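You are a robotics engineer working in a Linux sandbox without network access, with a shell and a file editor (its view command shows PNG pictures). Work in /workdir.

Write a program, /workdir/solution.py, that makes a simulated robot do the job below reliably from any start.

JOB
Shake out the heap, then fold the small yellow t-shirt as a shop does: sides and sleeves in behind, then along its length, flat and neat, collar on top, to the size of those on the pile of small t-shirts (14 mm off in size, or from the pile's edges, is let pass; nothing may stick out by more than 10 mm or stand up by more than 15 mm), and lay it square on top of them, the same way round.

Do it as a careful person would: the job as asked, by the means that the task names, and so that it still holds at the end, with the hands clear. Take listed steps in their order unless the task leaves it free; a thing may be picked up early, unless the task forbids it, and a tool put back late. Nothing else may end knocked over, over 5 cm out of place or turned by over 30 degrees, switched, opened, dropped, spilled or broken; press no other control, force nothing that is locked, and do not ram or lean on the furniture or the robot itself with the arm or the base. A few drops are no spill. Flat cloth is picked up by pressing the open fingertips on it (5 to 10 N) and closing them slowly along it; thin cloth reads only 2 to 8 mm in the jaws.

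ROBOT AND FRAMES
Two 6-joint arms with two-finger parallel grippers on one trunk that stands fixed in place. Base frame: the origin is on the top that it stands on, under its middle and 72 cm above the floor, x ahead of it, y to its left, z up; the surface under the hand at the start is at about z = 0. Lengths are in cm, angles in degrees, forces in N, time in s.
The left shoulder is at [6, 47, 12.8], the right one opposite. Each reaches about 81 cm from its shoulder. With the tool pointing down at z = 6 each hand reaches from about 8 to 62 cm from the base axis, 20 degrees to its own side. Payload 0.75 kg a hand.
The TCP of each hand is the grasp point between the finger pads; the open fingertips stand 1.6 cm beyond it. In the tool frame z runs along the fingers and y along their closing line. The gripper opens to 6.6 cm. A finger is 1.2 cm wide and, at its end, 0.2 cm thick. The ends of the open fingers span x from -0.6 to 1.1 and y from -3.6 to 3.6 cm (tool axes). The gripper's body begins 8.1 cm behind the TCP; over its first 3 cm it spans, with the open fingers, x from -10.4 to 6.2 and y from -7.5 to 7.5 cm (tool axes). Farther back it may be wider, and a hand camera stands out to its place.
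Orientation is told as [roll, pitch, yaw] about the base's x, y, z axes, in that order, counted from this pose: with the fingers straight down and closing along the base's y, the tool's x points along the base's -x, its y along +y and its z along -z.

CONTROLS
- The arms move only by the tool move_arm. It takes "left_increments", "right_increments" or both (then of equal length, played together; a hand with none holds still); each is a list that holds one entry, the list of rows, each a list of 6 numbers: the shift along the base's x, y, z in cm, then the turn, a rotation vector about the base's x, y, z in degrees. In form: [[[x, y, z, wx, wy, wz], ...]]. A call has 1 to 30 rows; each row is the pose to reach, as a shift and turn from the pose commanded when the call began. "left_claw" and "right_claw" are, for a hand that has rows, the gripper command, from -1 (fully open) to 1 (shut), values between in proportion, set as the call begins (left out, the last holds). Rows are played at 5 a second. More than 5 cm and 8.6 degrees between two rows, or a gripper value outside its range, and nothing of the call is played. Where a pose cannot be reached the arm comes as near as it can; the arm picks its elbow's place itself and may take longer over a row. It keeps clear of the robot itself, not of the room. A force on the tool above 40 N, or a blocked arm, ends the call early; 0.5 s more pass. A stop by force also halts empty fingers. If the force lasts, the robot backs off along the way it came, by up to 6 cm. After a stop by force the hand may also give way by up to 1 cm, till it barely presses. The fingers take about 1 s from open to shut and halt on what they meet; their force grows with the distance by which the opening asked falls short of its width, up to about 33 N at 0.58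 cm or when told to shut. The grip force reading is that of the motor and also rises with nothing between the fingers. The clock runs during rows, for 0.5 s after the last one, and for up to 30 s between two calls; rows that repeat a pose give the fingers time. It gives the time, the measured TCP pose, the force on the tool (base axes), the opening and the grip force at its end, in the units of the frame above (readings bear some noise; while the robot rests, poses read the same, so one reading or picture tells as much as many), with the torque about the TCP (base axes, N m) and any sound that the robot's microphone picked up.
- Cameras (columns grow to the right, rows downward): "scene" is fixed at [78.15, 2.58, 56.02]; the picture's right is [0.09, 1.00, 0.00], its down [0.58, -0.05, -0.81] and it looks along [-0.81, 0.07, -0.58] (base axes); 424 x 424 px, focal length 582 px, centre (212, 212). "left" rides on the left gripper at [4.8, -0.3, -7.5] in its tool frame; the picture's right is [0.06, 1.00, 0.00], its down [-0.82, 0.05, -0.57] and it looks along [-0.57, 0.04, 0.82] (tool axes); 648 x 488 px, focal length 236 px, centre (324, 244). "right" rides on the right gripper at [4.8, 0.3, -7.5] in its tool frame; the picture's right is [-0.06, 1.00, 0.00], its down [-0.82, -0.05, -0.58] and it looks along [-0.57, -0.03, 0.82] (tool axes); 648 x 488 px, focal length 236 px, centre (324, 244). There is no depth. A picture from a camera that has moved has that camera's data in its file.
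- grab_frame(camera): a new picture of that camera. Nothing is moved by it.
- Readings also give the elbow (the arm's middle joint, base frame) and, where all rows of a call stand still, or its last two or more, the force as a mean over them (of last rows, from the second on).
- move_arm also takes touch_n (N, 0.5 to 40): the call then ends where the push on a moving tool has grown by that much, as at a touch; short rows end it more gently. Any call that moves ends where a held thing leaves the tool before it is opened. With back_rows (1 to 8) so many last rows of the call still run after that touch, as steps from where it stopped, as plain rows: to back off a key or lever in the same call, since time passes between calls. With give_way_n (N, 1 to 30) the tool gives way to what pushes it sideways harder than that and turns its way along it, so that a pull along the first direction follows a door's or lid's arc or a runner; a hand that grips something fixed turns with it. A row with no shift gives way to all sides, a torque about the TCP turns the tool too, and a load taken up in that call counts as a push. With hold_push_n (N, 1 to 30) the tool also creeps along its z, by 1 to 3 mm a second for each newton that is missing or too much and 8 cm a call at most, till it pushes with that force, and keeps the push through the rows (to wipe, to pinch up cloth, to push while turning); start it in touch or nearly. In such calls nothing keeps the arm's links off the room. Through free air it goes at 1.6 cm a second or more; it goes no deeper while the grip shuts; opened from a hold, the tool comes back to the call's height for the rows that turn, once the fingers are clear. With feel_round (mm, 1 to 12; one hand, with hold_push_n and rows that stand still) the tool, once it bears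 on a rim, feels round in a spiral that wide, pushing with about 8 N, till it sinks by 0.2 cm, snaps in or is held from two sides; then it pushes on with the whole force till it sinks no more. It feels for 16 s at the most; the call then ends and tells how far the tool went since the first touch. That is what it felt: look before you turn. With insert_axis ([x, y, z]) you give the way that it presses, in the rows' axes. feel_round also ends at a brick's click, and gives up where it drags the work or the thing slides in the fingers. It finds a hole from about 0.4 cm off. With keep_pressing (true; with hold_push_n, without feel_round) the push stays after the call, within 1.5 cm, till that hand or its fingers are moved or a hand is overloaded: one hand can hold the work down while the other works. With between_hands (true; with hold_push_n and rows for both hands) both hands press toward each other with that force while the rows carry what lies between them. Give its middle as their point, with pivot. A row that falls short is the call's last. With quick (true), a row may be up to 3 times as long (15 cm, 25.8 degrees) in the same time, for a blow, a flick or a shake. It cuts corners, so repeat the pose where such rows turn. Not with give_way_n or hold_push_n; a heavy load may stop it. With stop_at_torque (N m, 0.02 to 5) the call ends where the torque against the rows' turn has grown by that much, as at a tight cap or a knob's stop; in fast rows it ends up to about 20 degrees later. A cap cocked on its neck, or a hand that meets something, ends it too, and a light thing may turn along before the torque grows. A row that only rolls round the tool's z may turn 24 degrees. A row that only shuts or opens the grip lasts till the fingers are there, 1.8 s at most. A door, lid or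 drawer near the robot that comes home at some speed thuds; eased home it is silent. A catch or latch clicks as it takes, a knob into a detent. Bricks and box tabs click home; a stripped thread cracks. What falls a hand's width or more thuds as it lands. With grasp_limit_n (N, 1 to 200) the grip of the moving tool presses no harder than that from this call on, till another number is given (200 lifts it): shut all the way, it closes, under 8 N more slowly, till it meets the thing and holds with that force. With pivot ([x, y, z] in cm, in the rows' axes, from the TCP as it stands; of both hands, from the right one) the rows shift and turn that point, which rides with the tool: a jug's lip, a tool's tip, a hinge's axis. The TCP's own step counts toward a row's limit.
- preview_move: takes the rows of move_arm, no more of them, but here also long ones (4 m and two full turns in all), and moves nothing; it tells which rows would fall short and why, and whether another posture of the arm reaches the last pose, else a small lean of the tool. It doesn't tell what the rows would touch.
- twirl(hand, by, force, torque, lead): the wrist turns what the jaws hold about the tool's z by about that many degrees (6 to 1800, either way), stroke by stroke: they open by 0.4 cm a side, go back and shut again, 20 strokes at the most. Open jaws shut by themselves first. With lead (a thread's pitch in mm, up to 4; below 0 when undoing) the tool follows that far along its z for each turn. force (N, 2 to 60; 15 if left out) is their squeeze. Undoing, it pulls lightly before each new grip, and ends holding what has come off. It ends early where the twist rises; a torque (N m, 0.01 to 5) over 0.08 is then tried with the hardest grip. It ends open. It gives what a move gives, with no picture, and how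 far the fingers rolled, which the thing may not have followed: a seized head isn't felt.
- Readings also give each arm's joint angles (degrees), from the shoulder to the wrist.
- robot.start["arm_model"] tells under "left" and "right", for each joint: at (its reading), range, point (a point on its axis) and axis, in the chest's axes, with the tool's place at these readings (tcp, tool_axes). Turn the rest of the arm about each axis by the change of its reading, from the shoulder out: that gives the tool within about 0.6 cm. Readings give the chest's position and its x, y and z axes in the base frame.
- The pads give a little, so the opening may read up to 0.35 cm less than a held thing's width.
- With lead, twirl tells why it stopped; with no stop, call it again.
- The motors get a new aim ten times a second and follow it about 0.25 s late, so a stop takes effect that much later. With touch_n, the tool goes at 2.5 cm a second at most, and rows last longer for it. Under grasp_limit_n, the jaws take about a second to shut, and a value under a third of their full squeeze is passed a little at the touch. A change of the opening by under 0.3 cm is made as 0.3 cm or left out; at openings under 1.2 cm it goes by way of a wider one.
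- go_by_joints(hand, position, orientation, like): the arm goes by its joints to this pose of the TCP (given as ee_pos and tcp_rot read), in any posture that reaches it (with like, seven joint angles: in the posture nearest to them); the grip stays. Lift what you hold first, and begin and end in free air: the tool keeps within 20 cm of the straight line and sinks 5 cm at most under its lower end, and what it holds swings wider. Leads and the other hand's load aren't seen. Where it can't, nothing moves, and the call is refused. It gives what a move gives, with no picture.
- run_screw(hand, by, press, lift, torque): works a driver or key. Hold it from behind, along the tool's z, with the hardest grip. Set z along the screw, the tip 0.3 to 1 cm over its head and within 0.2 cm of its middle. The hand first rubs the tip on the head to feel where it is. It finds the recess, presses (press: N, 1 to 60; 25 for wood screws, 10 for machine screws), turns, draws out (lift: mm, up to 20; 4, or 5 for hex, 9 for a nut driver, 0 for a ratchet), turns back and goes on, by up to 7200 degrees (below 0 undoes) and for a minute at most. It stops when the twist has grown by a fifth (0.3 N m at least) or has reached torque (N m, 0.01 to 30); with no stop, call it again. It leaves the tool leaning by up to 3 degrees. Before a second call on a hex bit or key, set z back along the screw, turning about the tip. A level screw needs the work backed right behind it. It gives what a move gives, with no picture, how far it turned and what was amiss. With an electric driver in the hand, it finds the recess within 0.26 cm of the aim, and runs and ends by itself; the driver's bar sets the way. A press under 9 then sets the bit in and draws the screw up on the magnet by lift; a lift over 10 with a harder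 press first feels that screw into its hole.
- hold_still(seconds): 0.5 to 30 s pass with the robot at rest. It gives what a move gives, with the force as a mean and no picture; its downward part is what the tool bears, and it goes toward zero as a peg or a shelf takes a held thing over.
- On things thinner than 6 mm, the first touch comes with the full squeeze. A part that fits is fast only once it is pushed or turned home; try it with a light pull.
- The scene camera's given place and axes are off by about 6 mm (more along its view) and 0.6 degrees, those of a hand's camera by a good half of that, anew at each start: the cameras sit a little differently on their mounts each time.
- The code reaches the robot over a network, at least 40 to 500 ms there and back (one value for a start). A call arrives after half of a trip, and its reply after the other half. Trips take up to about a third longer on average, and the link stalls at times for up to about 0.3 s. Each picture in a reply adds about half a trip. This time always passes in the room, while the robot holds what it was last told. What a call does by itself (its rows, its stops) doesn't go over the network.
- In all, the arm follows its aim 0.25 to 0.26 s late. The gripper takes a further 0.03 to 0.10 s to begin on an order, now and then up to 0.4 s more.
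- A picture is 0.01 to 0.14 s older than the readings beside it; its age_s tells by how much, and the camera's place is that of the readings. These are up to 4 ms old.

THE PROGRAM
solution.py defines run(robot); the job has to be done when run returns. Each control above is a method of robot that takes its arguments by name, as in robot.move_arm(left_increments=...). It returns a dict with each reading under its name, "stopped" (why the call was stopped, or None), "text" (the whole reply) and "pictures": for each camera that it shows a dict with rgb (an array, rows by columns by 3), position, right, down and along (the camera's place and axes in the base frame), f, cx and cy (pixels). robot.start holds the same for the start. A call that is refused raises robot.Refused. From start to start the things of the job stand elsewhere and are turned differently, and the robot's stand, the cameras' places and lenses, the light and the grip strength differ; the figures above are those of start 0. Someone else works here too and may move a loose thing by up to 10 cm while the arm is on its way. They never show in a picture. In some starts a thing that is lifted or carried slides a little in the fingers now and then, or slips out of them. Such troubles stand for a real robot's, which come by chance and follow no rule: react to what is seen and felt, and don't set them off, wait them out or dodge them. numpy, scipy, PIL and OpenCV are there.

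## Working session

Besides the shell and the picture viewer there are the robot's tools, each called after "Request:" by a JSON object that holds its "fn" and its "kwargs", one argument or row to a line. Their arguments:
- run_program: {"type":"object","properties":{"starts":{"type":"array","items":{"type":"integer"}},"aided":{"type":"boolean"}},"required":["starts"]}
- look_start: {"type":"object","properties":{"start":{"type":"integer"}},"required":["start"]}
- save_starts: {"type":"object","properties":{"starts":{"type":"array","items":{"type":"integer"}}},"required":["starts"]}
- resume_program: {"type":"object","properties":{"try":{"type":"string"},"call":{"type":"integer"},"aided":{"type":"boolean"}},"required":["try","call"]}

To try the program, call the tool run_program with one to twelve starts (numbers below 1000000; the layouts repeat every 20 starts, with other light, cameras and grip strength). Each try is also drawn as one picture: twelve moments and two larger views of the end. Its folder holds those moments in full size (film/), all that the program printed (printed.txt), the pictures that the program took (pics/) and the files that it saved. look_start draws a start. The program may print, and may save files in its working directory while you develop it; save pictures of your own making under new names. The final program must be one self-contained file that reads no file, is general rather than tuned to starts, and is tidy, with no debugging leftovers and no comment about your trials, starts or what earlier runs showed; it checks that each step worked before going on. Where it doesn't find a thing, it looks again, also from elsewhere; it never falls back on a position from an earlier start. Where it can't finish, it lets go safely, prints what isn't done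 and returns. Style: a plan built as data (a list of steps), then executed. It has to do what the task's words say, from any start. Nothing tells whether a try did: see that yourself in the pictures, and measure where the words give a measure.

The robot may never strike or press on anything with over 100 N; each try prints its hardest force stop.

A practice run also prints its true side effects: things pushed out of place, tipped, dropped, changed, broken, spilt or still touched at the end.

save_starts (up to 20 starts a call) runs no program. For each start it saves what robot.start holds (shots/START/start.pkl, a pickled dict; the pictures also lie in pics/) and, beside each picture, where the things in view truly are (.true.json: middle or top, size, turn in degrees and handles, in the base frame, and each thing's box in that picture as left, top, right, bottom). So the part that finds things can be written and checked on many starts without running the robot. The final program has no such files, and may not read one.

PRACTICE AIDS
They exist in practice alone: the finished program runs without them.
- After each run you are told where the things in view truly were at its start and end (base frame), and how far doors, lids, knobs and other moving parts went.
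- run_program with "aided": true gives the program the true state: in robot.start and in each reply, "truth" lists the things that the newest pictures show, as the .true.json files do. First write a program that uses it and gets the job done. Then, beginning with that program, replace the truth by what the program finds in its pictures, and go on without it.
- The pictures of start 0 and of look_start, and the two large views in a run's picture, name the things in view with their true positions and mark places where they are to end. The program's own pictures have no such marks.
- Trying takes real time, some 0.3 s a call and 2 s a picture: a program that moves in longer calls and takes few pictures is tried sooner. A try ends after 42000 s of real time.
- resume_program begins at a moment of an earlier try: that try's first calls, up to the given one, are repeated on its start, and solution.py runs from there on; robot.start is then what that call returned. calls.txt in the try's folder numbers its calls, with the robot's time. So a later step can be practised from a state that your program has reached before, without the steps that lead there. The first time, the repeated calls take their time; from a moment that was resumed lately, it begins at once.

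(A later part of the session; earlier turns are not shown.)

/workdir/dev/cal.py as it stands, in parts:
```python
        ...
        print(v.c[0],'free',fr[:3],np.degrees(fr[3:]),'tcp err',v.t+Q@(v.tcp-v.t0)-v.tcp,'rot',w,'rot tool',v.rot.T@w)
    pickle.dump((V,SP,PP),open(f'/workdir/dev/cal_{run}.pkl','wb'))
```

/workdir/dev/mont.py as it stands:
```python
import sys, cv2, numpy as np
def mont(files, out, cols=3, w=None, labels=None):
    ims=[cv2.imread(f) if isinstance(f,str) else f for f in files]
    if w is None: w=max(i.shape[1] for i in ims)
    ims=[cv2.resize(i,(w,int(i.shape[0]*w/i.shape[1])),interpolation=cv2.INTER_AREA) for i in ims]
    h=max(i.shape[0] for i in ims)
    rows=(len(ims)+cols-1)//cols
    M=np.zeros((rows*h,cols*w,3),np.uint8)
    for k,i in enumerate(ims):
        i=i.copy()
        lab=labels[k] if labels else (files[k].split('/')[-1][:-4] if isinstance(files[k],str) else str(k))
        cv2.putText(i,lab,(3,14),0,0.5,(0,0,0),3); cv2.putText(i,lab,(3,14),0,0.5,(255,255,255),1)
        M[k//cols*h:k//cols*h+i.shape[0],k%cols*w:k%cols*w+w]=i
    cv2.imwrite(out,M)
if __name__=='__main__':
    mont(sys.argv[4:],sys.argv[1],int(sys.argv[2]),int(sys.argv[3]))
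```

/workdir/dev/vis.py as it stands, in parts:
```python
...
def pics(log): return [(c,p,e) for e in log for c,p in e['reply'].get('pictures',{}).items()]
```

```bash
cd /workdir; mkdir -p src; cat > src/a_base.py <<'E'
import itertools
from typing import NamedTuple

import cv2
import numpy as np
from scipy.optimize import least_squares
from scipy.spatial import cKDTree
from scipy.spatial.transform import Rotation

# ---------------------------------------------------------------- geometry

HANDS = ("left", "right")
SIDE = {"left": 1, "right": -1}
OTHER = {"left": "right", "right": "left"}
SHOULDER = {hand: np.array([6.0, 47.0 * SIDE[hand], 12.8]) for hand in HANDS}
UPPER_ARM, FOREARM, WRIST_TO_TIP, TCP_TO_TIP = 30.6, 30.0, 21.6, 1.6
FULL_GAP = 6.6
UP = np.array([0.0, 0.0, 1.0])


def norm(v):
    return np.linalg.norm(v, axis=-1)


def unit(v):
    return np.asarray(v, float) / max(norm(v), 1e-9)


def at(point, z=0.0):
    """The point at height z over or under the given one."""
    return np.array([point[0], point[1], z], float)


def heading(degrees):
    return np.array([np.cos(np.radians(degrees)), np.sin(np.radians(degrees)), 0.0])


def azimuth(v):
    return np.degrees(np.arctan2(v[1], v[0]))


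def wrap(degrees):
    return (degrees + 180) % 360 - 180


def turn(vector):
    """Rotation matrix of a rotation vector in degrees."""
    return cv2.Rodrigues(np.radians(np.asarray(vector, float)))[0]


def turn_between(a, b):
    return Rotation.from_matrix(b @ a.T).as_rotvec(degrees=True)


def attitude(yaw, lean=0.0, toward=None):
    """The fingers turned by yaw, their tips leaning toward an azimuth (the yaw, if none is given)."""
    return turn(lean * heading((yaw if toward is None else toward) - 90)) @ turn(yaw * UP)


class Pose(NamedTuple):
    """The point between the fingertips, and the hand's turn from pointing straight down."""
    tip: np.ndarray
    rot: np.ndarray

    def shifted(self, by):
        return Pose(self.tip + by, self.rot)

    def toward(self, other, part):
        return Pose(self.tip + part * (other.tip - self.tip),
                    turn(part * turn_between(self.rot, other.rot)) @ self.rot)


def outward(hand, point):
    """Azimuth of a point as seen from the hand's shoulder."""
    return azimuth(at(point) - SHOULDER[hand])


def joint_lines(hand, pose):
    """A point on each of the six joint axes and its direction, from the shoulder out."""
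    shoulder, along = SHOULDER[hand], -pose.rot[:, 2]
    wrist = pose.tip - WRIST_TO_TIP * along
    span = np.clip(norm(wrist - shoulder), 5, UPPER_ARM + FOREARM - 0.01)
    across = heading(outward(hand, wrist) + 90)
    rise = np.degrees(np.arccos((UPPER_ARM ** 2 + span ** 2 - FOREARM ** 2) / (2 * UPPER_ARM * span)))
    elbow = shoulder + UPPER_ARM * turn(-rise * across) @ unit(wrist - shoulder)
    forearm = unit(wrist - elbow)
    return [(shoulder, UP), (shoulder, across), (elbow, across), (wrist, forearm),
            (wrist, unit(np.cross(forearm, along))), (wrist, along)]


def in_reach(hand, pose):
    """Whether the arm gets there well inside its joints' ranges and with the wrist bent."""
    _, (shoulder, across), _, (wrist, forearm), (_, hinge), (_, along) = joint_lines(hand, pose)
    bend = np.degrees(np.arccos(np.clip(forearm @ along, -1, 1)))
    return bool(18 < norm(wrist - shoulder) < 59.0 and 18 < bend < 121
                and hinge @ across > -0.2 and hinge @ pose.rot[:, 1] > -0.94)


def displaced(lines, offsets, point, rot):
    """Where a frame on the hand gets to when each joint is turned by its offset."""
    for (origin, axis), offset in zip(lines[::-1], offsets[::-1]):
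        step = turn(axis * offset)
        point, rot = origin + step @ (point - origin), step @ rot
    return point, rot


E
cat > src/b_see.py <<'E'
# ---------------------------------------------------------------- cameras

CELL = 0.25
MAP_ORIGIN = np.array([-4.0, -68.0])
MAP = np.stack(np.meshgrid(np.arange(MAP_ORIGIN[0], 74, CELL), np.arange(MAP_ORIGIN[1], 50, CELL), [0.0],
                           indexing="ij"), -1)[:, :, 0]
# How far each camera's data may be off: six joint offsets, then the mount's shift and turn.
SPREAD = {"left": np.array([1.2, 0.5, 0.5, 3, 3, 3, 0.25, 0.25, 0.25, 0.3, 0.3, 0.3]),
          "right": np.array([1.2, 0.5, 0.5, 3, 3, 3, 0.25, 0.25, 0.25, 0.3, 0.3, 0.3]),
          "scene": np.array([0.5, 0.5, 0.8, 0.5, 0.5, 0.5])}


def blur(image, sigma):
    return cv2.GaussianBlur(np.asarray(image, np.float32), (0, 0), sigma)


def disc(radius):
    return cv2.getStructuringElement(cv2.MORPH_ELLIPSE, (2 * radius + 1, 2 * radius + 1))


def grown(mask, radius):
    return cv2.dilate(mask.astype(np.uint8), disc(radius)) > 0


def shrunk(mask, radius):
    return cv2.erode(mask.astype(np.uint8), disc(radius)) > 0


def largest(mask):
    count, labels, stats, _ = cv2.connectedComponentsWithStats(mask.astype(np.uint8))
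    return labels == 1 + stats[1:, cv2.CC_STAT_AREA].argmax() if count > 1 else mask


class View:
    """One picture, its camera's place, and what each pixel shows by its colour."""

    def __init__(self, camera, picture, reading):
        self.camera, self.rgb, self.focal = camera, picture["rgb"], picture["f"]
        self.centre = np.array([picture["cx"], picture["cy"]]) - 0.5
        axes = np.array([picture["right"], picture["down"], picture["along"]]).T
        self.told = np.array(picture["position"], float), Rotation.from_matrix(axes).as_matrix()
        self.place, self.axes = self.told
        self.lines = joint_lines(camera, reading) if camera in HANDS else []
        self.light = np.log(self.rgb.sum(2, dtype=np.float32) + 30)
        self._sort_colours()

    def _sort_colours(self):
        """Colours are judged against the table's, which takes out the camera's cast and exposure."""
        smooth = blur(self.rgb, 0.8) + 3
        red, green, blue = np.log(smooth).transpose(2, 0, 1)
        warm, gold, level = red - green, green - blue, smooth.sum(2)
        rows, columns = np.indices(level.shape)
        rays = self.rays(np.stack([columns, rows], -1))
        spots = self.place + rays * (self.place[2] / np.maximum(-rays[..., 2:], 1e-3))
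        table = (abs(spots[..., 0] - 35) < 30) & (abs(spots[..., 1] + 5) < 50) & (warm > 0.2) & (level > 130)
        if table.sum() < 500:
            table = level >= np.median(level)
        warm0, gold0, level0 = (np.median(a[table]) for a in (warm, gold, level))
        self.tint = (gold - gold0) - 1.5 * (warm - warm0)
        self.pale = (gold0 + warm0) - (gold + warm)
        self.level = level / level0
        self.yellow = (self.tint > 0.3) & (self.pale < 0.35) & (self.level > 0.2)
        self.robot = (self.pale > 0.4) & (self.level < 0.95) | (self.level < 0.2)
        self.wood = shrunk((abs(self.tint) < 0.2) & (abs(self.pale) < 0.4) & (self.level > 0.35), 2)

    def correct(self, error):
        place, axes = self.told
        self.place, self.axes = displaced(self.lines, error[:-6], place + axes @ error[-6:-3], axes @ turn(error[-3:]))

    def rays(self, pixels):
        flat = (pixels - self.centre) / self.focal
        return np.concatenate([flat, np.ones_like(flat[..., :1])], -1) @ self.axes.T

    def spots(self, pixels, z=0.0):
        rays = self.rays(pixels)
        return self.place + rays * ((z - self.place[2]) / rays[..., 2:])

    def pixels(self, points):
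        local = (points - self.place) @ self.axes
        return self.centre + self.focal * local[..., :2] / np.maximum(local[..., 2:], 1e-2)

    def sample(self, image, points):
        """The values that an image of this view has at a grid of points; zero outside of the view."""
        where = np.clip(self.pixels(points), -9, 9999).astype(np.float32)
        return cv2.remap(np.asarray(image, np.float32), where, None, cv2.INTER_LINEAR)


def feature_matches(views):
    """Pairs of pixels that show the same spot of the room, for the pairs of views of one hand."""
    sift = cv2.SIFT_create(2000, contrastThreshold=0.01)
    found = [sift.detectAndCompute(cv2.cvtColor(view.rgb, cv2.COLOR_RGB2GRAY), None) for view in views]
    matches = []
    for (a, (keys_a, marks_a)), (b, (keys_b, marks_b)) in itertools.combinations(zip(views, found), 2):
        if a.camera != b.camera or min(len(keys_a), len(keys_b)) < 25:
            continue
        pairs = np.array([keys_a[best.queryIdx].pt + keys_b[best.trainIdx].pt
                          for best, second in cv2.BFMatcher().knnMatch(marks_a, marks_b, k=2)
                          if best.distance < 0.75 * second.distance]).reshape(-1, 4) - 0.25
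        pairs = pairs[norm(pairs[:, :2] - pairs[:, 2:]) > 3]
        if len(pairs) < 25:
            continue
        _, agree = cv2.findEssentialMat((pairs[:, :2] - a.centre) / a.focal, (pairs[:, 2:] - b.centre) / b.focal,
                                        np.eye(3), cv2.RANSAC, 0.999, 1 / a.focal)
        if agree is not None and np.count_nonzero(agree) >= 22:
            pairs = pairs[agree.ravel() > 0]
            matches.append((a, b, pairs[::1 + len(pairs) // 150]))
    return matches


def grain_map(view):
    """The table's grain as seen from straight above, and where the view shows it."""
    shown = (view.sample(view.wood, MAP) > 0.5) & (norm(MAP - at(view.place)) < 1.7 * view.place[2])
    light = view.sample(blur(view.light, 0.8), MAP) * shown
    fine, coarse = (blur(light, sigma) / (blur(shown, sigma) + 1e-4) for sigma in (0.7, 2.5))
    shown = shrunk(shown, 3)
    return np.clip(fine - coarse, -0.05, 0.05) * shown, shown


def grain_matches(views, search, half=14):
    """Pairs of pixels that show the same spot of the table, each with a weight for either direction."""
    matches = []
    grains = [grain_map(view) for view in views]
    wide = half + search
    for (a, (grain_a, shown_a)), (b, (grain_b, shown_b)) in itertools.combinations(zip(views, grains), 2):
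        shared = cv2.blur(np.float32(shown_a & shown_b), (2 * half + 1, 2 * half + 1))
        rows = []
        for i, j in wide + 18 * np.argwhere(shared[wide:-wide:18, wide:-wide:18] > 0.97):
            score = cv2.matchTemplate(grain_b[i - wide:i + wide + 1, j - wide:j + wide + 1],
                                      grain_a[i - half:i + half + 1, j - half:j + half + 1], cv2.TM_CCOEFF_NORMED)
            u, v = np.unravel_index(score.argmax(), score.shape)
            if score[u, v] < 0.55 or min(u, v) == 0 or max(u, v) == 2 * search:
                continue
            peak = score[u - 1:u + 2, v - 1:v + 2].astype(float)
            slope = np.array([peak[2, 1] - peak[0, 1], peak[1, 2] - peak[1, 0]]) / 2
            skew = (peak[0, 2] + peak[2, 0] - peak[2, 2] - peak[0, 0]) / 4
            curve = np.array([[2 * peak[1, 1] - peak[2, 1] - peak[0, 1], skew],
                              [skew, 2 * peak[1, 1] - peak[1, 2] - peak[1, 0]]])
            sharpness, directions = np.linalg.eigh(curve)
            if sharpness[0] > 1e-6:
                shift = np.clip(np.linalg.solve(curve, slope), -1, 1) + [u - search, v - search]
                weight = (directions * np.sqrt(sharpness / sharpness[1]) * [0.5, 1]).T
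                rows.append(np.r_[a.pixels(MAP[i, j]), b.pixels(MAP[i, j] + at(shift * CELL)), weight.ravel()])
        if len(rows) > 3:
            matches.append((a, b, np.array(rows)))
    return matches


def fit_camera_errors(views):
    """The errors that make all views agree, and for each hand how many spots of the table bear them out."""
    def errors(scaled):
        return {name: part * SPREAD[name] for name, part in zip(SPREAD, np.split(scaled, [12, 24]))}

    def off_line(a, b, pairs):
        rays_a, rays_b, base = a.rays(pairs[:, :2]), b.rays(pairs[:, 2:]), b.place - a.place
        plane_a, plane_b = np.cross(base, rays_a), np.cross(base, rays_b)
        scale = np.hypot(norm(plane_b @ a.axes[:, :2]), norm(plane_a @ b.axes[:, :2]))
        return a.focal * (rays_a * plane_b).sum(1) / scale

    def off_spot(a, b, rows):
        apart = (a.spots(rows[:, :2]) - b.spots(rows[:, 2:4]))[:, :2]
        return np.einsum("nij,nj->ni", rows[:, 4:].reshape(-1, 2, 2), apart) / 0.1

    def misfit(scaled):
        for view in views:
            view.correct(errors(scaled)[view.camera])
        off = np.concatenate([[0.0]] + [off_line(*m) for m in features] + [off_spot(*m).ravel() for m in grain])
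        return np.r_[off / (1 + off ** 2) ** 0.4, 1.5 * scaled]

    features, grain, scaled = feature_matches(views), [], np.zeros(30)
    for search in (0, 12, 6):
        if search:
            grain = grain_matches(views, search)
        scaled = least_squares(misfit, scaled, max_nfev=30, ftol=1e-4).x
        misfit(scaled)
    support = {hand: sum(int((norm(off_spot(*m)) < 1).sum()) for m in grain if hand in (m[0].camera, m[1].camera))
               for hand in HANDS}
    return errors(scaled), support


E
cat > src/c_move.py <<'E'
# ---------------------------------------------------------------- arms

class Setback(Exception):
    """A step did not work out."""


class Arms:
    """Moves the fingertips to true poses, making up for the errors that the cameras have shown."""

    def __init__(self, robot):
        self.robot, self.state = robot, robot.start
        self.errors = {name: 0 * spread for name, spread in SPREAD.items()}
        self.command = {hand: self.reading(hand) for hand in HANDS}
        self.aim = dict(self.command)

    def reading(self, hand):
        rot = Rotation.from_euler("xyz", self.state[hand + "_tcp_rot"], degrees=True).as_matrix()
        return Pose(np.array(self.state[hand + "_ee_pos"]) - TCP_TO_TIP * rot[:, 2], rot)

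    def pose(self, hand):
        reading = self.reading(hand)
        return Pose(*displaced(joint_lines(hand, reading), self.errors[hand][:6], *reading))

    def gap(self, hand):
        return self.state[hand + "_finger_gap"]

    def look(self, camera):
        picture = self.robot.grab_frame(camera=camera)["pictures"][camera]
        view = View(camera, picture, self.reading(camera) if camera in HANDS else None)
        view.correct(self.errors[camera])
        return view

    def play(self, paths, gaps=None, **options):
        """Play one pose a row for each hand; gaps are the finger openings to set at the start."""
        count = max(map(len, paths.values()))
        for first in range(0, count, 30):
            call, ends = dict(options), {}
            for hand, path in paths.items():
                poses = [path[min(row, len(path) - 1)] for row in range(first, min(first + 30, count))]
                told = [Pose(*displaced(joint_lines(hand, p), -self.errors[hand][:6], *p)) for p in poses]
                start = self.command[hand]
                call[hand + "_increments"] = [[np.r_[p.tip - start.tip, turn_between(start.rot, p.rot)].tolist()
                                               for p in told]]
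                if gaps and hand in gaps:
                    call[hand + "_claw"] = float(1 - 2 * gaps[hand] / FULL_GAP)
                ends[hand] = told[-1], poses[-1]
            self.state = self.robot.move_arm(**call)
            for hand in paths:
                self.command[hand], self.aim[hand] = ends[hand]
                if self.state["stopped"] or "hold_push_n" in options:
                    self.take_stock(hand)
            if self.state["stopped"]:
                return False
        return True

    def take_stock(self, hand):
        """Count the next move from where the hand has got to, which makes up for its trailing."""
        self.command[hand], self.aim[hand] = self.reading(hand), self.pose(hand)

    def move(self, *stations, gaps=None, step=4.5, rest=0, **options):
        """Go through stations ({hand: pose}) on straight lines, by step cm a row at the most."""
        quick = step > 4.5
        paths = {hand: [self.aim[hand]] for station in stations for hand in station}
        for station in stations:
            legs = {hand: (path[-1], station.get(hand, path[-1])) for hand, path in paths.items()}
            rows = max(max(norm(b.tip - a.tip) / step, norm(turn_between(a.rot, b.rot)) / (20 if quick else 7.5))
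                       for a, b in legs.values())
            rows = max(1, int(np.ceil(rows)))
            for hand, (a, b) in legs.items():
                paths[hand] += [a.toward(b, (row + 1) / rows) for row in range(rows)]
        if quick:
            options["quick"] = True
        return self.play({hand: path[1:] + path[-1:] * rest for hand, path in paths.items()}, gaps, **options)


E
cat > dev/rec.py <<'E'
"""Development only: wraps the robot and records every call."""
import time, pickle, json, numpy as np, os, traceback
class Rec:
    def __init__(s,robot):
        s._r=robot; s.start=robot.start; s.Refused=robot.Refused; s.t0=time.time(); s.n=0; s.f=open('trace.txt','w'); s.p=open('log.pk','wb'); s.last=robot.start
        s.things={}; s._truth(robot.start); s.dump(dict(what='start',reply=robot.start))
    def dump(s,e): pickle.dump(e,s.p); s.p.flush()
    def _truth(s,r):
        for t in r.get('truth') or []: s.things[t['name']]=t
    @property
    def shirt(s): return s.things.get('small yellow t-shirt')
    def say(s,*a): print('  >>',*a,file=s.f,flush=True); s.dump(dict(what='say',text=' '.join(map(str,a)),n=s.n))
    def __getattr__(s,name):
        def call(**k):
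            r=getattr(s._r,name)(**k); s.n+=1; s._truth(r)
            if 'left_ee_pos' in r: s.last=r
            who='/'.join(f.name for f in traceback.extract_stack()[:-1] if f.name not in('<module>','run','play','move','main','call','<lambda>','_run_code','_run_module_as_main'))
            s.dump(dict(what=name,n=s.n,who=who,args=k,reply=r,last={a:b for a,b in s.last.items() if a!='pictures'}))
            o={a:b for a,b in k.items() if 'incr' not in a}
            print(f"#{s.n} {who} {o} t={r.get('t')} real={time.time()-s.t0:.0f}",file=s.f)
            if 'left_ee_pos' in r:
                for h in ('left','right'):
                    if h+'_increments' in k: print('     ',h,len(k[h+'_increments'][0]),r[h+'_ee_pos'],r[h+'_tcp_rot'],'F',r[h+'_ft_force'],'gap',r[h+'_finger_gap'],r[h+'_grasp_force'],file=s.f)
                extra=r['text'].split('chest axes')[1].split('\n')[1:]
                if extra or r['stopped']: print('      !!',r['stopped'],extra,file=s.f)
                t=s.shirt
                if t: print('      shirt',t['own_corners'],t['neck'],t['lies_open'],t['top_z'],file=s.f)
            s.f.flush()
            return r
        return call
def start_number():
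    import re
    m=re.search(r'start(\d+)',os.getcwd()); return int(m.group(1)) if m else 0
def load(run):
    out=[]
    with open(f'/workdir/runs/{run}/log.pk','rb') as f:
        while True:
            try: out.append(pickle.load(f))
            except EOFError: return out
E
cat src/a_base.py src/b_see.py src/c_move.py > dev/core.py
cd dev; cat > t1.py <<'E'
from core import *; import vis, time, pickle
from mont import mont
np.set_printoptions(precision=2,suppress=True,linewidth=170)
class F: pass
def rd(last,h):
    a=Arms.__new__(Arms); a.state=last; return a.reading(h) if h in HANDS else None
ims=[]
for run in ['004_start0','004_start5','004_start17']:
    P=vis.pics(vis.load(run))
    for sel in ([0,3,6,9,12,15,18,1,4,7,10,13,16,19,5],[3,12,15,18,4,7,10,16,5]):
        t=time.process_time(); V=[View(P[k][0],P[k][1],rd(P[k][2]['last'],P[k][0])) for k in sel]
        e,s=fit_camera_errors(V); print(run,s,time.process_time()-t); print(e['left'],'\n',e['right'])
for i in range(20):
    s=pickle.load(open(f'../shots/{i}/start.pkl','rb')); c=HANDS[i%2]
    v=View(c,s['pictures'][c],rd(s,c)); im=v.rgb[...,::-1].copy()
    im[v.yellow&~shrunk(v.yellow,1)]=(255,0,0); im[v.robot]=im[v.robot]//2+np.uint8([0,90,0]); ims.append(im[:330])
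    print(i,np.percentile(v.tint[shrunk(largest(v.yellow),2)],[1,50]),np.percentile(v.tint[v.wood],[1,99]),end=';')
mont(ims,'../view/a.jpg',4,430)
E
OMP_NUM_THREADS=1 python3 t1.py
```

```text
004_start0 {'left': 1426, 'right': 1471} 11.497166065
[ 1.31  0.17 -0.5  -1.88  0.06 -5.26 -0.09  0.04  0.    0.09 -0.28 -0.24] 
 [ 1.96  0.31 -0.13 -4.62 -3.2   2.87 -0.11 -0.1  -0.61  0.   -0.13 -0.04]
004_start0 {'left': 549, 'right': 599} 4.374459566999999
[ 1.21  0.16 -0.32 -1.87 -0.02 -5.34  0.01  0.16  0.01  0.11 -0.32 -0.3 ] 
 [ 2.05  0.29 -0.32 -4.65 -2.97  2.96 -0.09 -0.16 -0.45  0.   -0.15 -0.05]
004_start5 {'left': 1435, 'right': 1458} 11.855637908999999
[ 0.11  0.29 -0.53  0.54 -0.04 -1.45 -0.14 -0.23  0.64 -0.04 -0.18 -0.14] 
 [ 1.74  0.56 -0.47 -4.42 -0.79  1.87  0.05  0.25  0.38  0.09  0.11  0.09]
004_start5 {'left': 540, 'right': 562} 4.492745313
[ 0.04  0.38 -0.43  0.55 -0.17 -1.3  -0.04 -0.1   0.51 -0.03 -0.21 -0.16] 
 [ 1.69  0.3   0.14 -4.42 -1.11  2.08  0.11  0.32  0.24  0.02  0.11  0.09]
004_start17 {'left': 1233, 'right': 1273} 10.670934811999999
[ 0.77 -0.51  0.56 -1.68  0.58  1.27 -0.12  0.02  0.49  0.18 -0.13 -0.16] 
 [-0.11 -0.49  0.46  0.87 -0.85  2.33  0.25  0.08  0.02  0.16  0.11  0.06]
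004_start17 {'left': 488, 'right': 507} 4.429141260999998
[ 0.88 -0.43  0.43 -1.72  0.67  1.22 -0.08  0.06  0.49  0.16 -0.17 -0.09] 
 [-0.21 -0.33  0.08  0.91 -0.67  2.12  0.19  0.03  0.06  0.18  0.1   0.07]
0 [0.36 0.46] [-0.1   0.14];1 [0.35 0.44] [-0.09  0.13];2 [0.32 0.41] [-0.12  0.08];3 [0.36 0.44] [-0.08  0.15];4 [0.34 0.41] [-0.1   0.08];5 [0.37 0.46] [-0.08  0.15];6 [0.35 0.47] [-0.08  0.16];7 [0.31 0.39] [-0.09  0.16];8 [0.33 0.43] [-0.14  0.14];9 [0.35 0.46] [-0.08  0.15];10 [0.33 0.44] [-0.09  0.11];11 [0.36 0.43] [-0.08  0.15];12 [0.35 0.45] [-0.1   0.11];13 [0.36 0.45] [-0.08  0.15];14 [0.35 0.46] [-0.08  0.13];15 [0.35 0.44] [-0.07  0.14];16 [0.34 0.45] [-0.09  0.14];17 [0.34 0.42] [-0.11  0.1 ];18 [0.34 0.44] [-0.09  0.14];19 [0.36 0.41] [-0.09  0.11];
```

View /workdir/view/a.jpg

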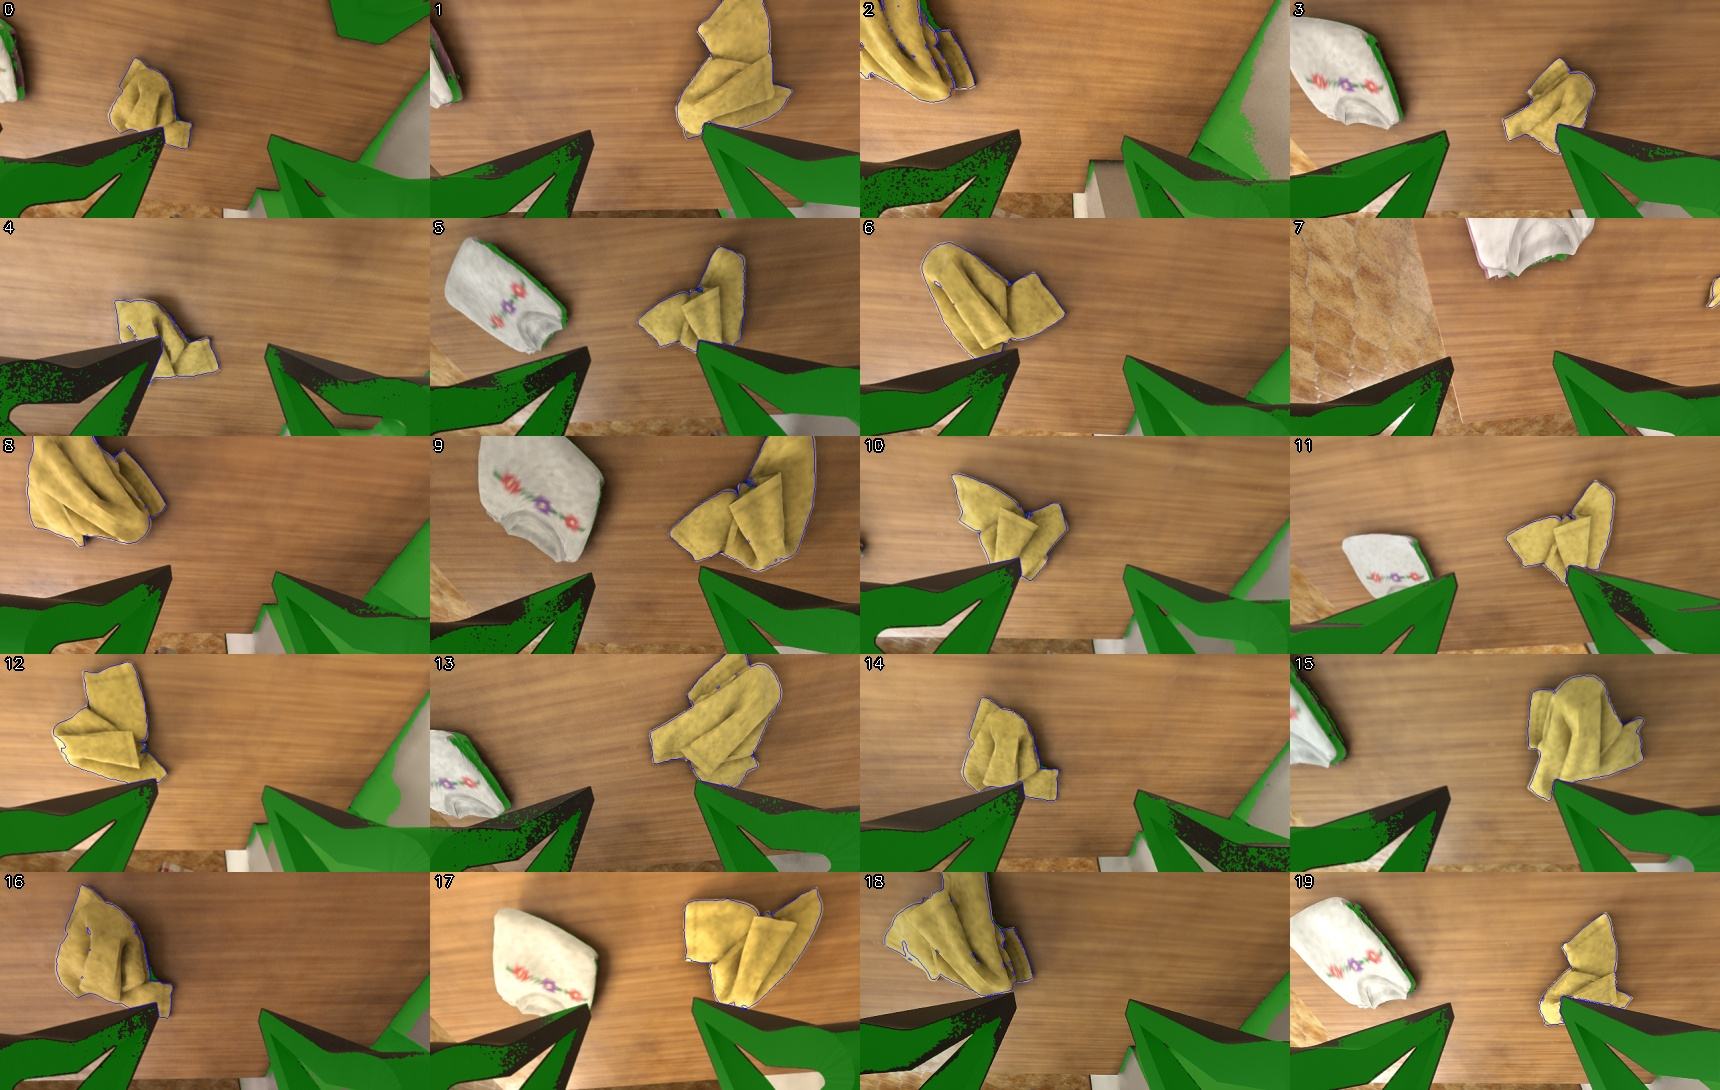

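```bash
cd /workdir; python3 - <<'E'
import re
s=open('src/c_move.py').read()
s=s.replace("np.r_[p.tip - start.tip, turn_between","np.r_[p.tcp - start.tcp, turn_between")
open('src/c_move.py','w').write(s)
s=open('src/a_base.py').read()
s=s.replace('''    def shifted(self, by):''','''    @property
    def tcp(self):
        return self.tip + TCP_TO_TIP * self.rot[:, 2]

    def shifted(self, by):''')
s+='''# Balls (x, y, z, radius) round the fingers, their rail, the camera block and the wrist, from the fingertips.
HAND_BALLS = np.array([[0, 0, 1.5, 1.5], [0, 0, 6, 3], [0, -5, 11.2, 3.6], [0, 5, 11.2, 3.6], [2.5, 0, 12.5, 4],
                       [-7, 0, 12.5, 4.2], [0, 0, 17, 4], [0, 0, 21.6, 4.5]])


def arm_balls(hand, pose):
    """Balls that cover the hand and the forearm."""
    _, _, (elbow, _), (wrist, _), _, _ = joint_lines(hand, pose)
    return np.r_[np.c_[pose.tip + HAND_BALLS[:, :3] @ pose.rot.T, HAND_BALLS[:, 3]],
                 np.c_[np.linspace(wrist, elbow, 6)[1:], np.full(5, 4.0)]]


def room_between(poses):
    a, b = (arm_balls(hand, poses[hand]) for hand in HANDS)
    return (norm(a[:, None, :3] - b[:, :3]) - a[:, 3:] - b[:, 3]).min()


def room_to_post(hand, pose):
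    """Clearance from the post that stands in the robot's middle."""
    balls = arm_balls(hand, pose)
    return (norm(balls[:, :2]) - balls[:, 3] - np.where(balls[:, 2] < 14, 4.5, 2.5)).min()


'''
open('src/a_base.py','w').write(s)
s=open('src/b_see.py').read()
s=s.replace("self.tint > 0.3)","self.tint > 0.23)")
open('src/b_see.py','w').write(s)
E
cat src/a_base.py src/b_see.py src/c_move.py > dev/core.py
cat > dev/ex.py <<'E'
from core import *
from rec import *
def P(h,x,y,z,yaw=None,lean=0):
    p=np.array([x,y,z],float); a=outward(h,p)
    return Pose(p,attitude(a if yaw is None else yaw,lean,a))
SURVEY={'left':P('left',24,25,40,-55,15),'right':P('right',24,-19,39,58,15)}
CAL=[{'left':P('left',22,12,21,0),'right':P('right',28,-35,21,0)},
     {'left':P('left',38,14,16,-90),'right':P('right',34,-30,28,90)},
     {'left':P('left',36,12,26,-50,28),'right':P('right',32,-14,18,60,0)},SURVEY]
def calibrate(A):
    V=[View(c,p,A.reading(c) if c in HANDS else None) for c,p in A.robot.start['pictures'].items()]
    for st in CAL:
        A.move(st,step=10,rest=1); V+=[A.look(h) for h in HANDS]
    A.errors,s=fit_camera_errors(V); A.robot.say('cal',s,{k:np.round(v,3).tolist() for k,v in A.errors.items()})
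    for h in HANDS: A.take_stock(h)
def survey(A):
    A.move(SURVEY,step=10,rest=1,gaps={h:6.6 for h in HANDS}); return [A.look(h) for h in HANDS]
def grips(h,p,close,play=0):
    out=[]
    for d in np.arange(-play,play+1,15):
        for yaw in (close+d-90,close+d+90):
            off=abs(wrap(yaw-outward(h,p)))
            if off>135: continue
            for lean in (0,10,20,30,38,-15):
                q=Pose(at(p),attitude(yaw,lean))
                if in_reach(h,q) and in_reach(h,q.shifted(5*UP)) and room_to_post(h,q)>1: out.append((abs(d)/30+abs(lean)/25+(off/100)**2,q))
    return sorted(out,key=lambda c:c[0])
def pair(t1,t2,play):
    best=None
    for a,b in ((t1,t2),(t2,t1)):
        for (c1,q1),(c2,q2) in itertools.product(grips('left',*a,play)[:25],grips('right',*b,play)[:25]):
            c=c1+c2+(b[0][1]-a[0][1])/20
            if (best is None or c<best[0]) and room_between({'left':q1,'right':q2})>1: best=(c,{'left':q1,'right':q2})
    return best and best[1]
def pinch(A,Q,gap=4.5,over=4,force=6):
    A.move({h:q.shifted(over*UP+5*q.rot[:,2]) for h,q in Q.items()},{h:q.shifted(over*UP) for h,q in Q.items()},step=10,rest=1,gaps={h:gap for h in Q})
    for h in Q: A.take_stock(h); A.look(h)
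    A.move({h:q.shifted(0.2*UP) for h,q in Q.items()},step=2)
    A.play({h:[A.aim[h]]*3 for h in Q},{h:0 for h in Q},hold_push_n=force)
def release(A,hs,gap=3.5):
    A.play({h:[A.aim[h]]*2+[A.aim[h].shifted(k*A.aim[h].rot[:,2]) for k in (2,6)] for h in hs},{h:gap for h in hs})
def shake(A,hs,d,n=2):
    d=np.array(d,float)
    A.play({h:[A.aim[h].shifted(d),A.aim[h].shifted(d),A.aim[h],A.aim[h]]*n for h in hs},quick=True)
def both(x,half,z,lean=30,y=5): return {h:P(h,x,y+SIDE[h]*half,z,None,lean) for h in HANDS}
E
cat > solution.py <<'E'
import sys; sys.path.insert(0,'/workdir/dev')
from ex import *
def run(robot):
    R=Rec(robot); A=Arms(R); n=start_number()%20
    var={0:0,4:0,6:0,15:0,1:1,10:1,12:1,17:1,2:2,5:2,9:2,3:2}[n]
    C=lambda i:at(R.shirt['own_corners'][i])
    def tgt(i,ins=1.2):
        u=unit(at(R.shirt['centre'])-C(i)); return C(i)+ins*u,azimuth(u)+90
    def rope(h):
        s=SIDE[h]
        A.move({h:P(h,28,10*s,46,None,55)},step=9); shake(A,[h],(0,0,-7),2); A.look(OTHER[h])
        A.move({h:P(h,30,-6*s+5,36,None,50)},{h:P(h,30,22*s+5,2,None,10)},step=6)
    def stretch(i,j,halves,z):
        old=0
        for hf in halves:
            A.move(both(28,hf,z,45)); d=norm(np.subtract(R.shirt['own_corners'][i],R.shirt['own_corners'][j]))
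            R.say('stretch',2*hf,norm(A.pose('left').tip-A.pose('right').tip),d)
            if d-old<1.2: return hf-1
            old=d
        return hf
    def lay(hf,z,far):
        if far: A.move(both(17,hf,z,40),both(46,hf,2,15),step=6)
        else: A.move(both(42,hf,z-3,55),both(15,hf,2,15),step=6)
        release(A,HANDS); survey(A)
    def hem():
        Q=pair(tgt(0),tgt(1),45)
        if not Q: R.say('no pair'); return
        pinch(A,Q); A.move({h:A.aim[h].shifted(6*UP) for h in HANDS},both(28,8,37,45),step=8)
        hf=stretch(0,1,[9,10,11,12,13],37); A.look('scene'); shake(A,HANDS,(6,0,-3) if n%2 else (0,0,-7),2); lay(hf,35,n%3)
    calibrate(A)
    if var==0:
        pinch(A,{'left':grips('left',*tgt(2),45)[0][1]}); rope('left')
        A.look('right'); k=max(range(4),key=lambda i:norm(C(i)-A.pose('left').tip)); R.say('far end',k)
        pinch(A,{'right':grips('right',*tgt(k),45)[0][1]})
        d=norm(A.pose('left').tip-A.pose('right').tip)/2
        A.move(both(28,d-2,28,45),step=8); hf=stretch(2,k,[d-1,d,d+1,d+2,d+3],28); shake(A,HANDS,(0,0,-7),1)
        A.move(both(20,hf,22,30),both(42,hf,2,15),step=6); release(A,HANDS); survey(A); hem()
    if var==1:
        pinch(A,{'left':grips('left',*tgt(0),45)[0][1]}); rope('left'); release(A,['left']); survey(A); hem(); hem()
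    if var==2:
        pinch(A,pair(tgt(2),tgt(3,0.5),60),over=6)
        A.move({h:A.aim[h].shifted(8*UP) for h in HANDS},both(28,13,35,45),step=8)
        hf=stretch(2,3,[14,15,16,17,18,19,20],35); A.look('scene'); shake(A,HANDS,(6,0,-3) if n%2 else (0,0,-7),2); lay(hf,32,n%3); hem()
E
cat > dev/fake.py <<'E'
"""Kinematic stand-in for the robot: only for catching crashes and row limits."""
import pickle, numpy as np, sys, os, importlib.util
from scipy.spatial.transform import Rotation as Rot
import core
class Fake:
    class Refused(Exception): pass
    def __init__(s,n):
        s.start=pickle.load(open(f'/workdir/shots/{n%20}/start.pkl','rb'))
        import json; s.start['truth']=json.load(open(f'/workdir/shots/{n%20}/pics/000_scene.true.json'))['things']+json.load(open(f'/workdir/shots/{n%20}/pics/000_right.true.json'))['things']; s.st=dict(s.start); s.k=0
    def grab_frame(s,camera): s.k+=1; return {'pictures':{camera:s.start['pictures'][camera]},'text':'taken'}
    def move_arm(s,**k):
        s.st=dict(s.st); s.k+=1
        for h in('left','right'):
            if h+'_increments' not in k: continue
            rows=np.array(k[h+'_increments'][0]); assert 1<=len(rows)<=30; q=3 if k.get('quick') else 1
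            a=np.r_[np.zeros((1,6)),rows]; assert np.linalg.norm(np.diff(a[:,:3],axis=0),axis=1).max()<=5*q,'step'
            r=Rot.from_rotvec(a[:,3:],degrees=True); assert np.degrees((r[1:]*r[:-1].inv()).magnitude()).max()<=8.6*q,'turn'
            R0=Rot.from_euler('xyz',s.st[h+'_tcp_rot'],degrees=True)
            for i,row in enumerate(rows):
                M=(r[i+1]*R0).as_matrix(); p=core.Pose(np.array(s.st[h+'_ee_pos'])+row[:3]-1.6*M[:,2],M); L=core.joint_lines(h,p)
                d=np.linalg.norm(L[3][0]-L[0][0]); b=np.degrees(np.arccos(L[3][1]@L[5][1]))
                if d>60 or not 12<b<124: print('  reach',s.k,h,i,np.round(p.tip),round(d,1),round(b))
            s.st[h+'_ee_pos']=list(np.round(s.st[h+'_ee_pos']+rows[-1,:3],2)); s.st[h+'_tcp_rot']=list(np.round((r[-1]*R0).as_euler('xyz',degrees=True),1))
            if h+'_claw' in k: assert -1<=k[h+'_claw']<=1; s.st[h+'_finger_gap']=max(.4,3.3*(1-k[h+'_claw']))
        s.st['t']+=len(rows)*.2+.7
        return s.st
if __name__=='__main__':
    sp=importlib.util.spec_from_file_location('sol','/workdir/solution.py'); m=importlib.util.module_from_spec(sp); sp.loader.exec_module(m)
    import ex; ex.fit_camera_errors=lambda V:({k:0*v for k,v in core.SPREAD.items()},{})
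    for n in sys.argv[1:]:
        os.makedirs(f'/tmp/f_start{n}',exist_ok=True); os.chdir(f'/tmp/f_start{n}'); f=Fake(int(n)); m.run(f); print(n,'t',f.st['t'])
E
cd dev; python3 fake.py 0 4 6 15 1 10 12 17 2 5 9 3 2>&1 | awk '!s[$3$5$6$7$8]++ || /t /' | head -70
```

```text
0 t 48.8
4 t 32.60000000000001
6 t 32.4
15 t 32.800000000000004
1 t 54.39999999999999
10 t 54.199999999999996
12 t 53.800000000000004
17 t 54.199999999999996
2 t 39.6
5 t 39.800000000000004
9 t 39.00000000000001
3 t 39.6
```

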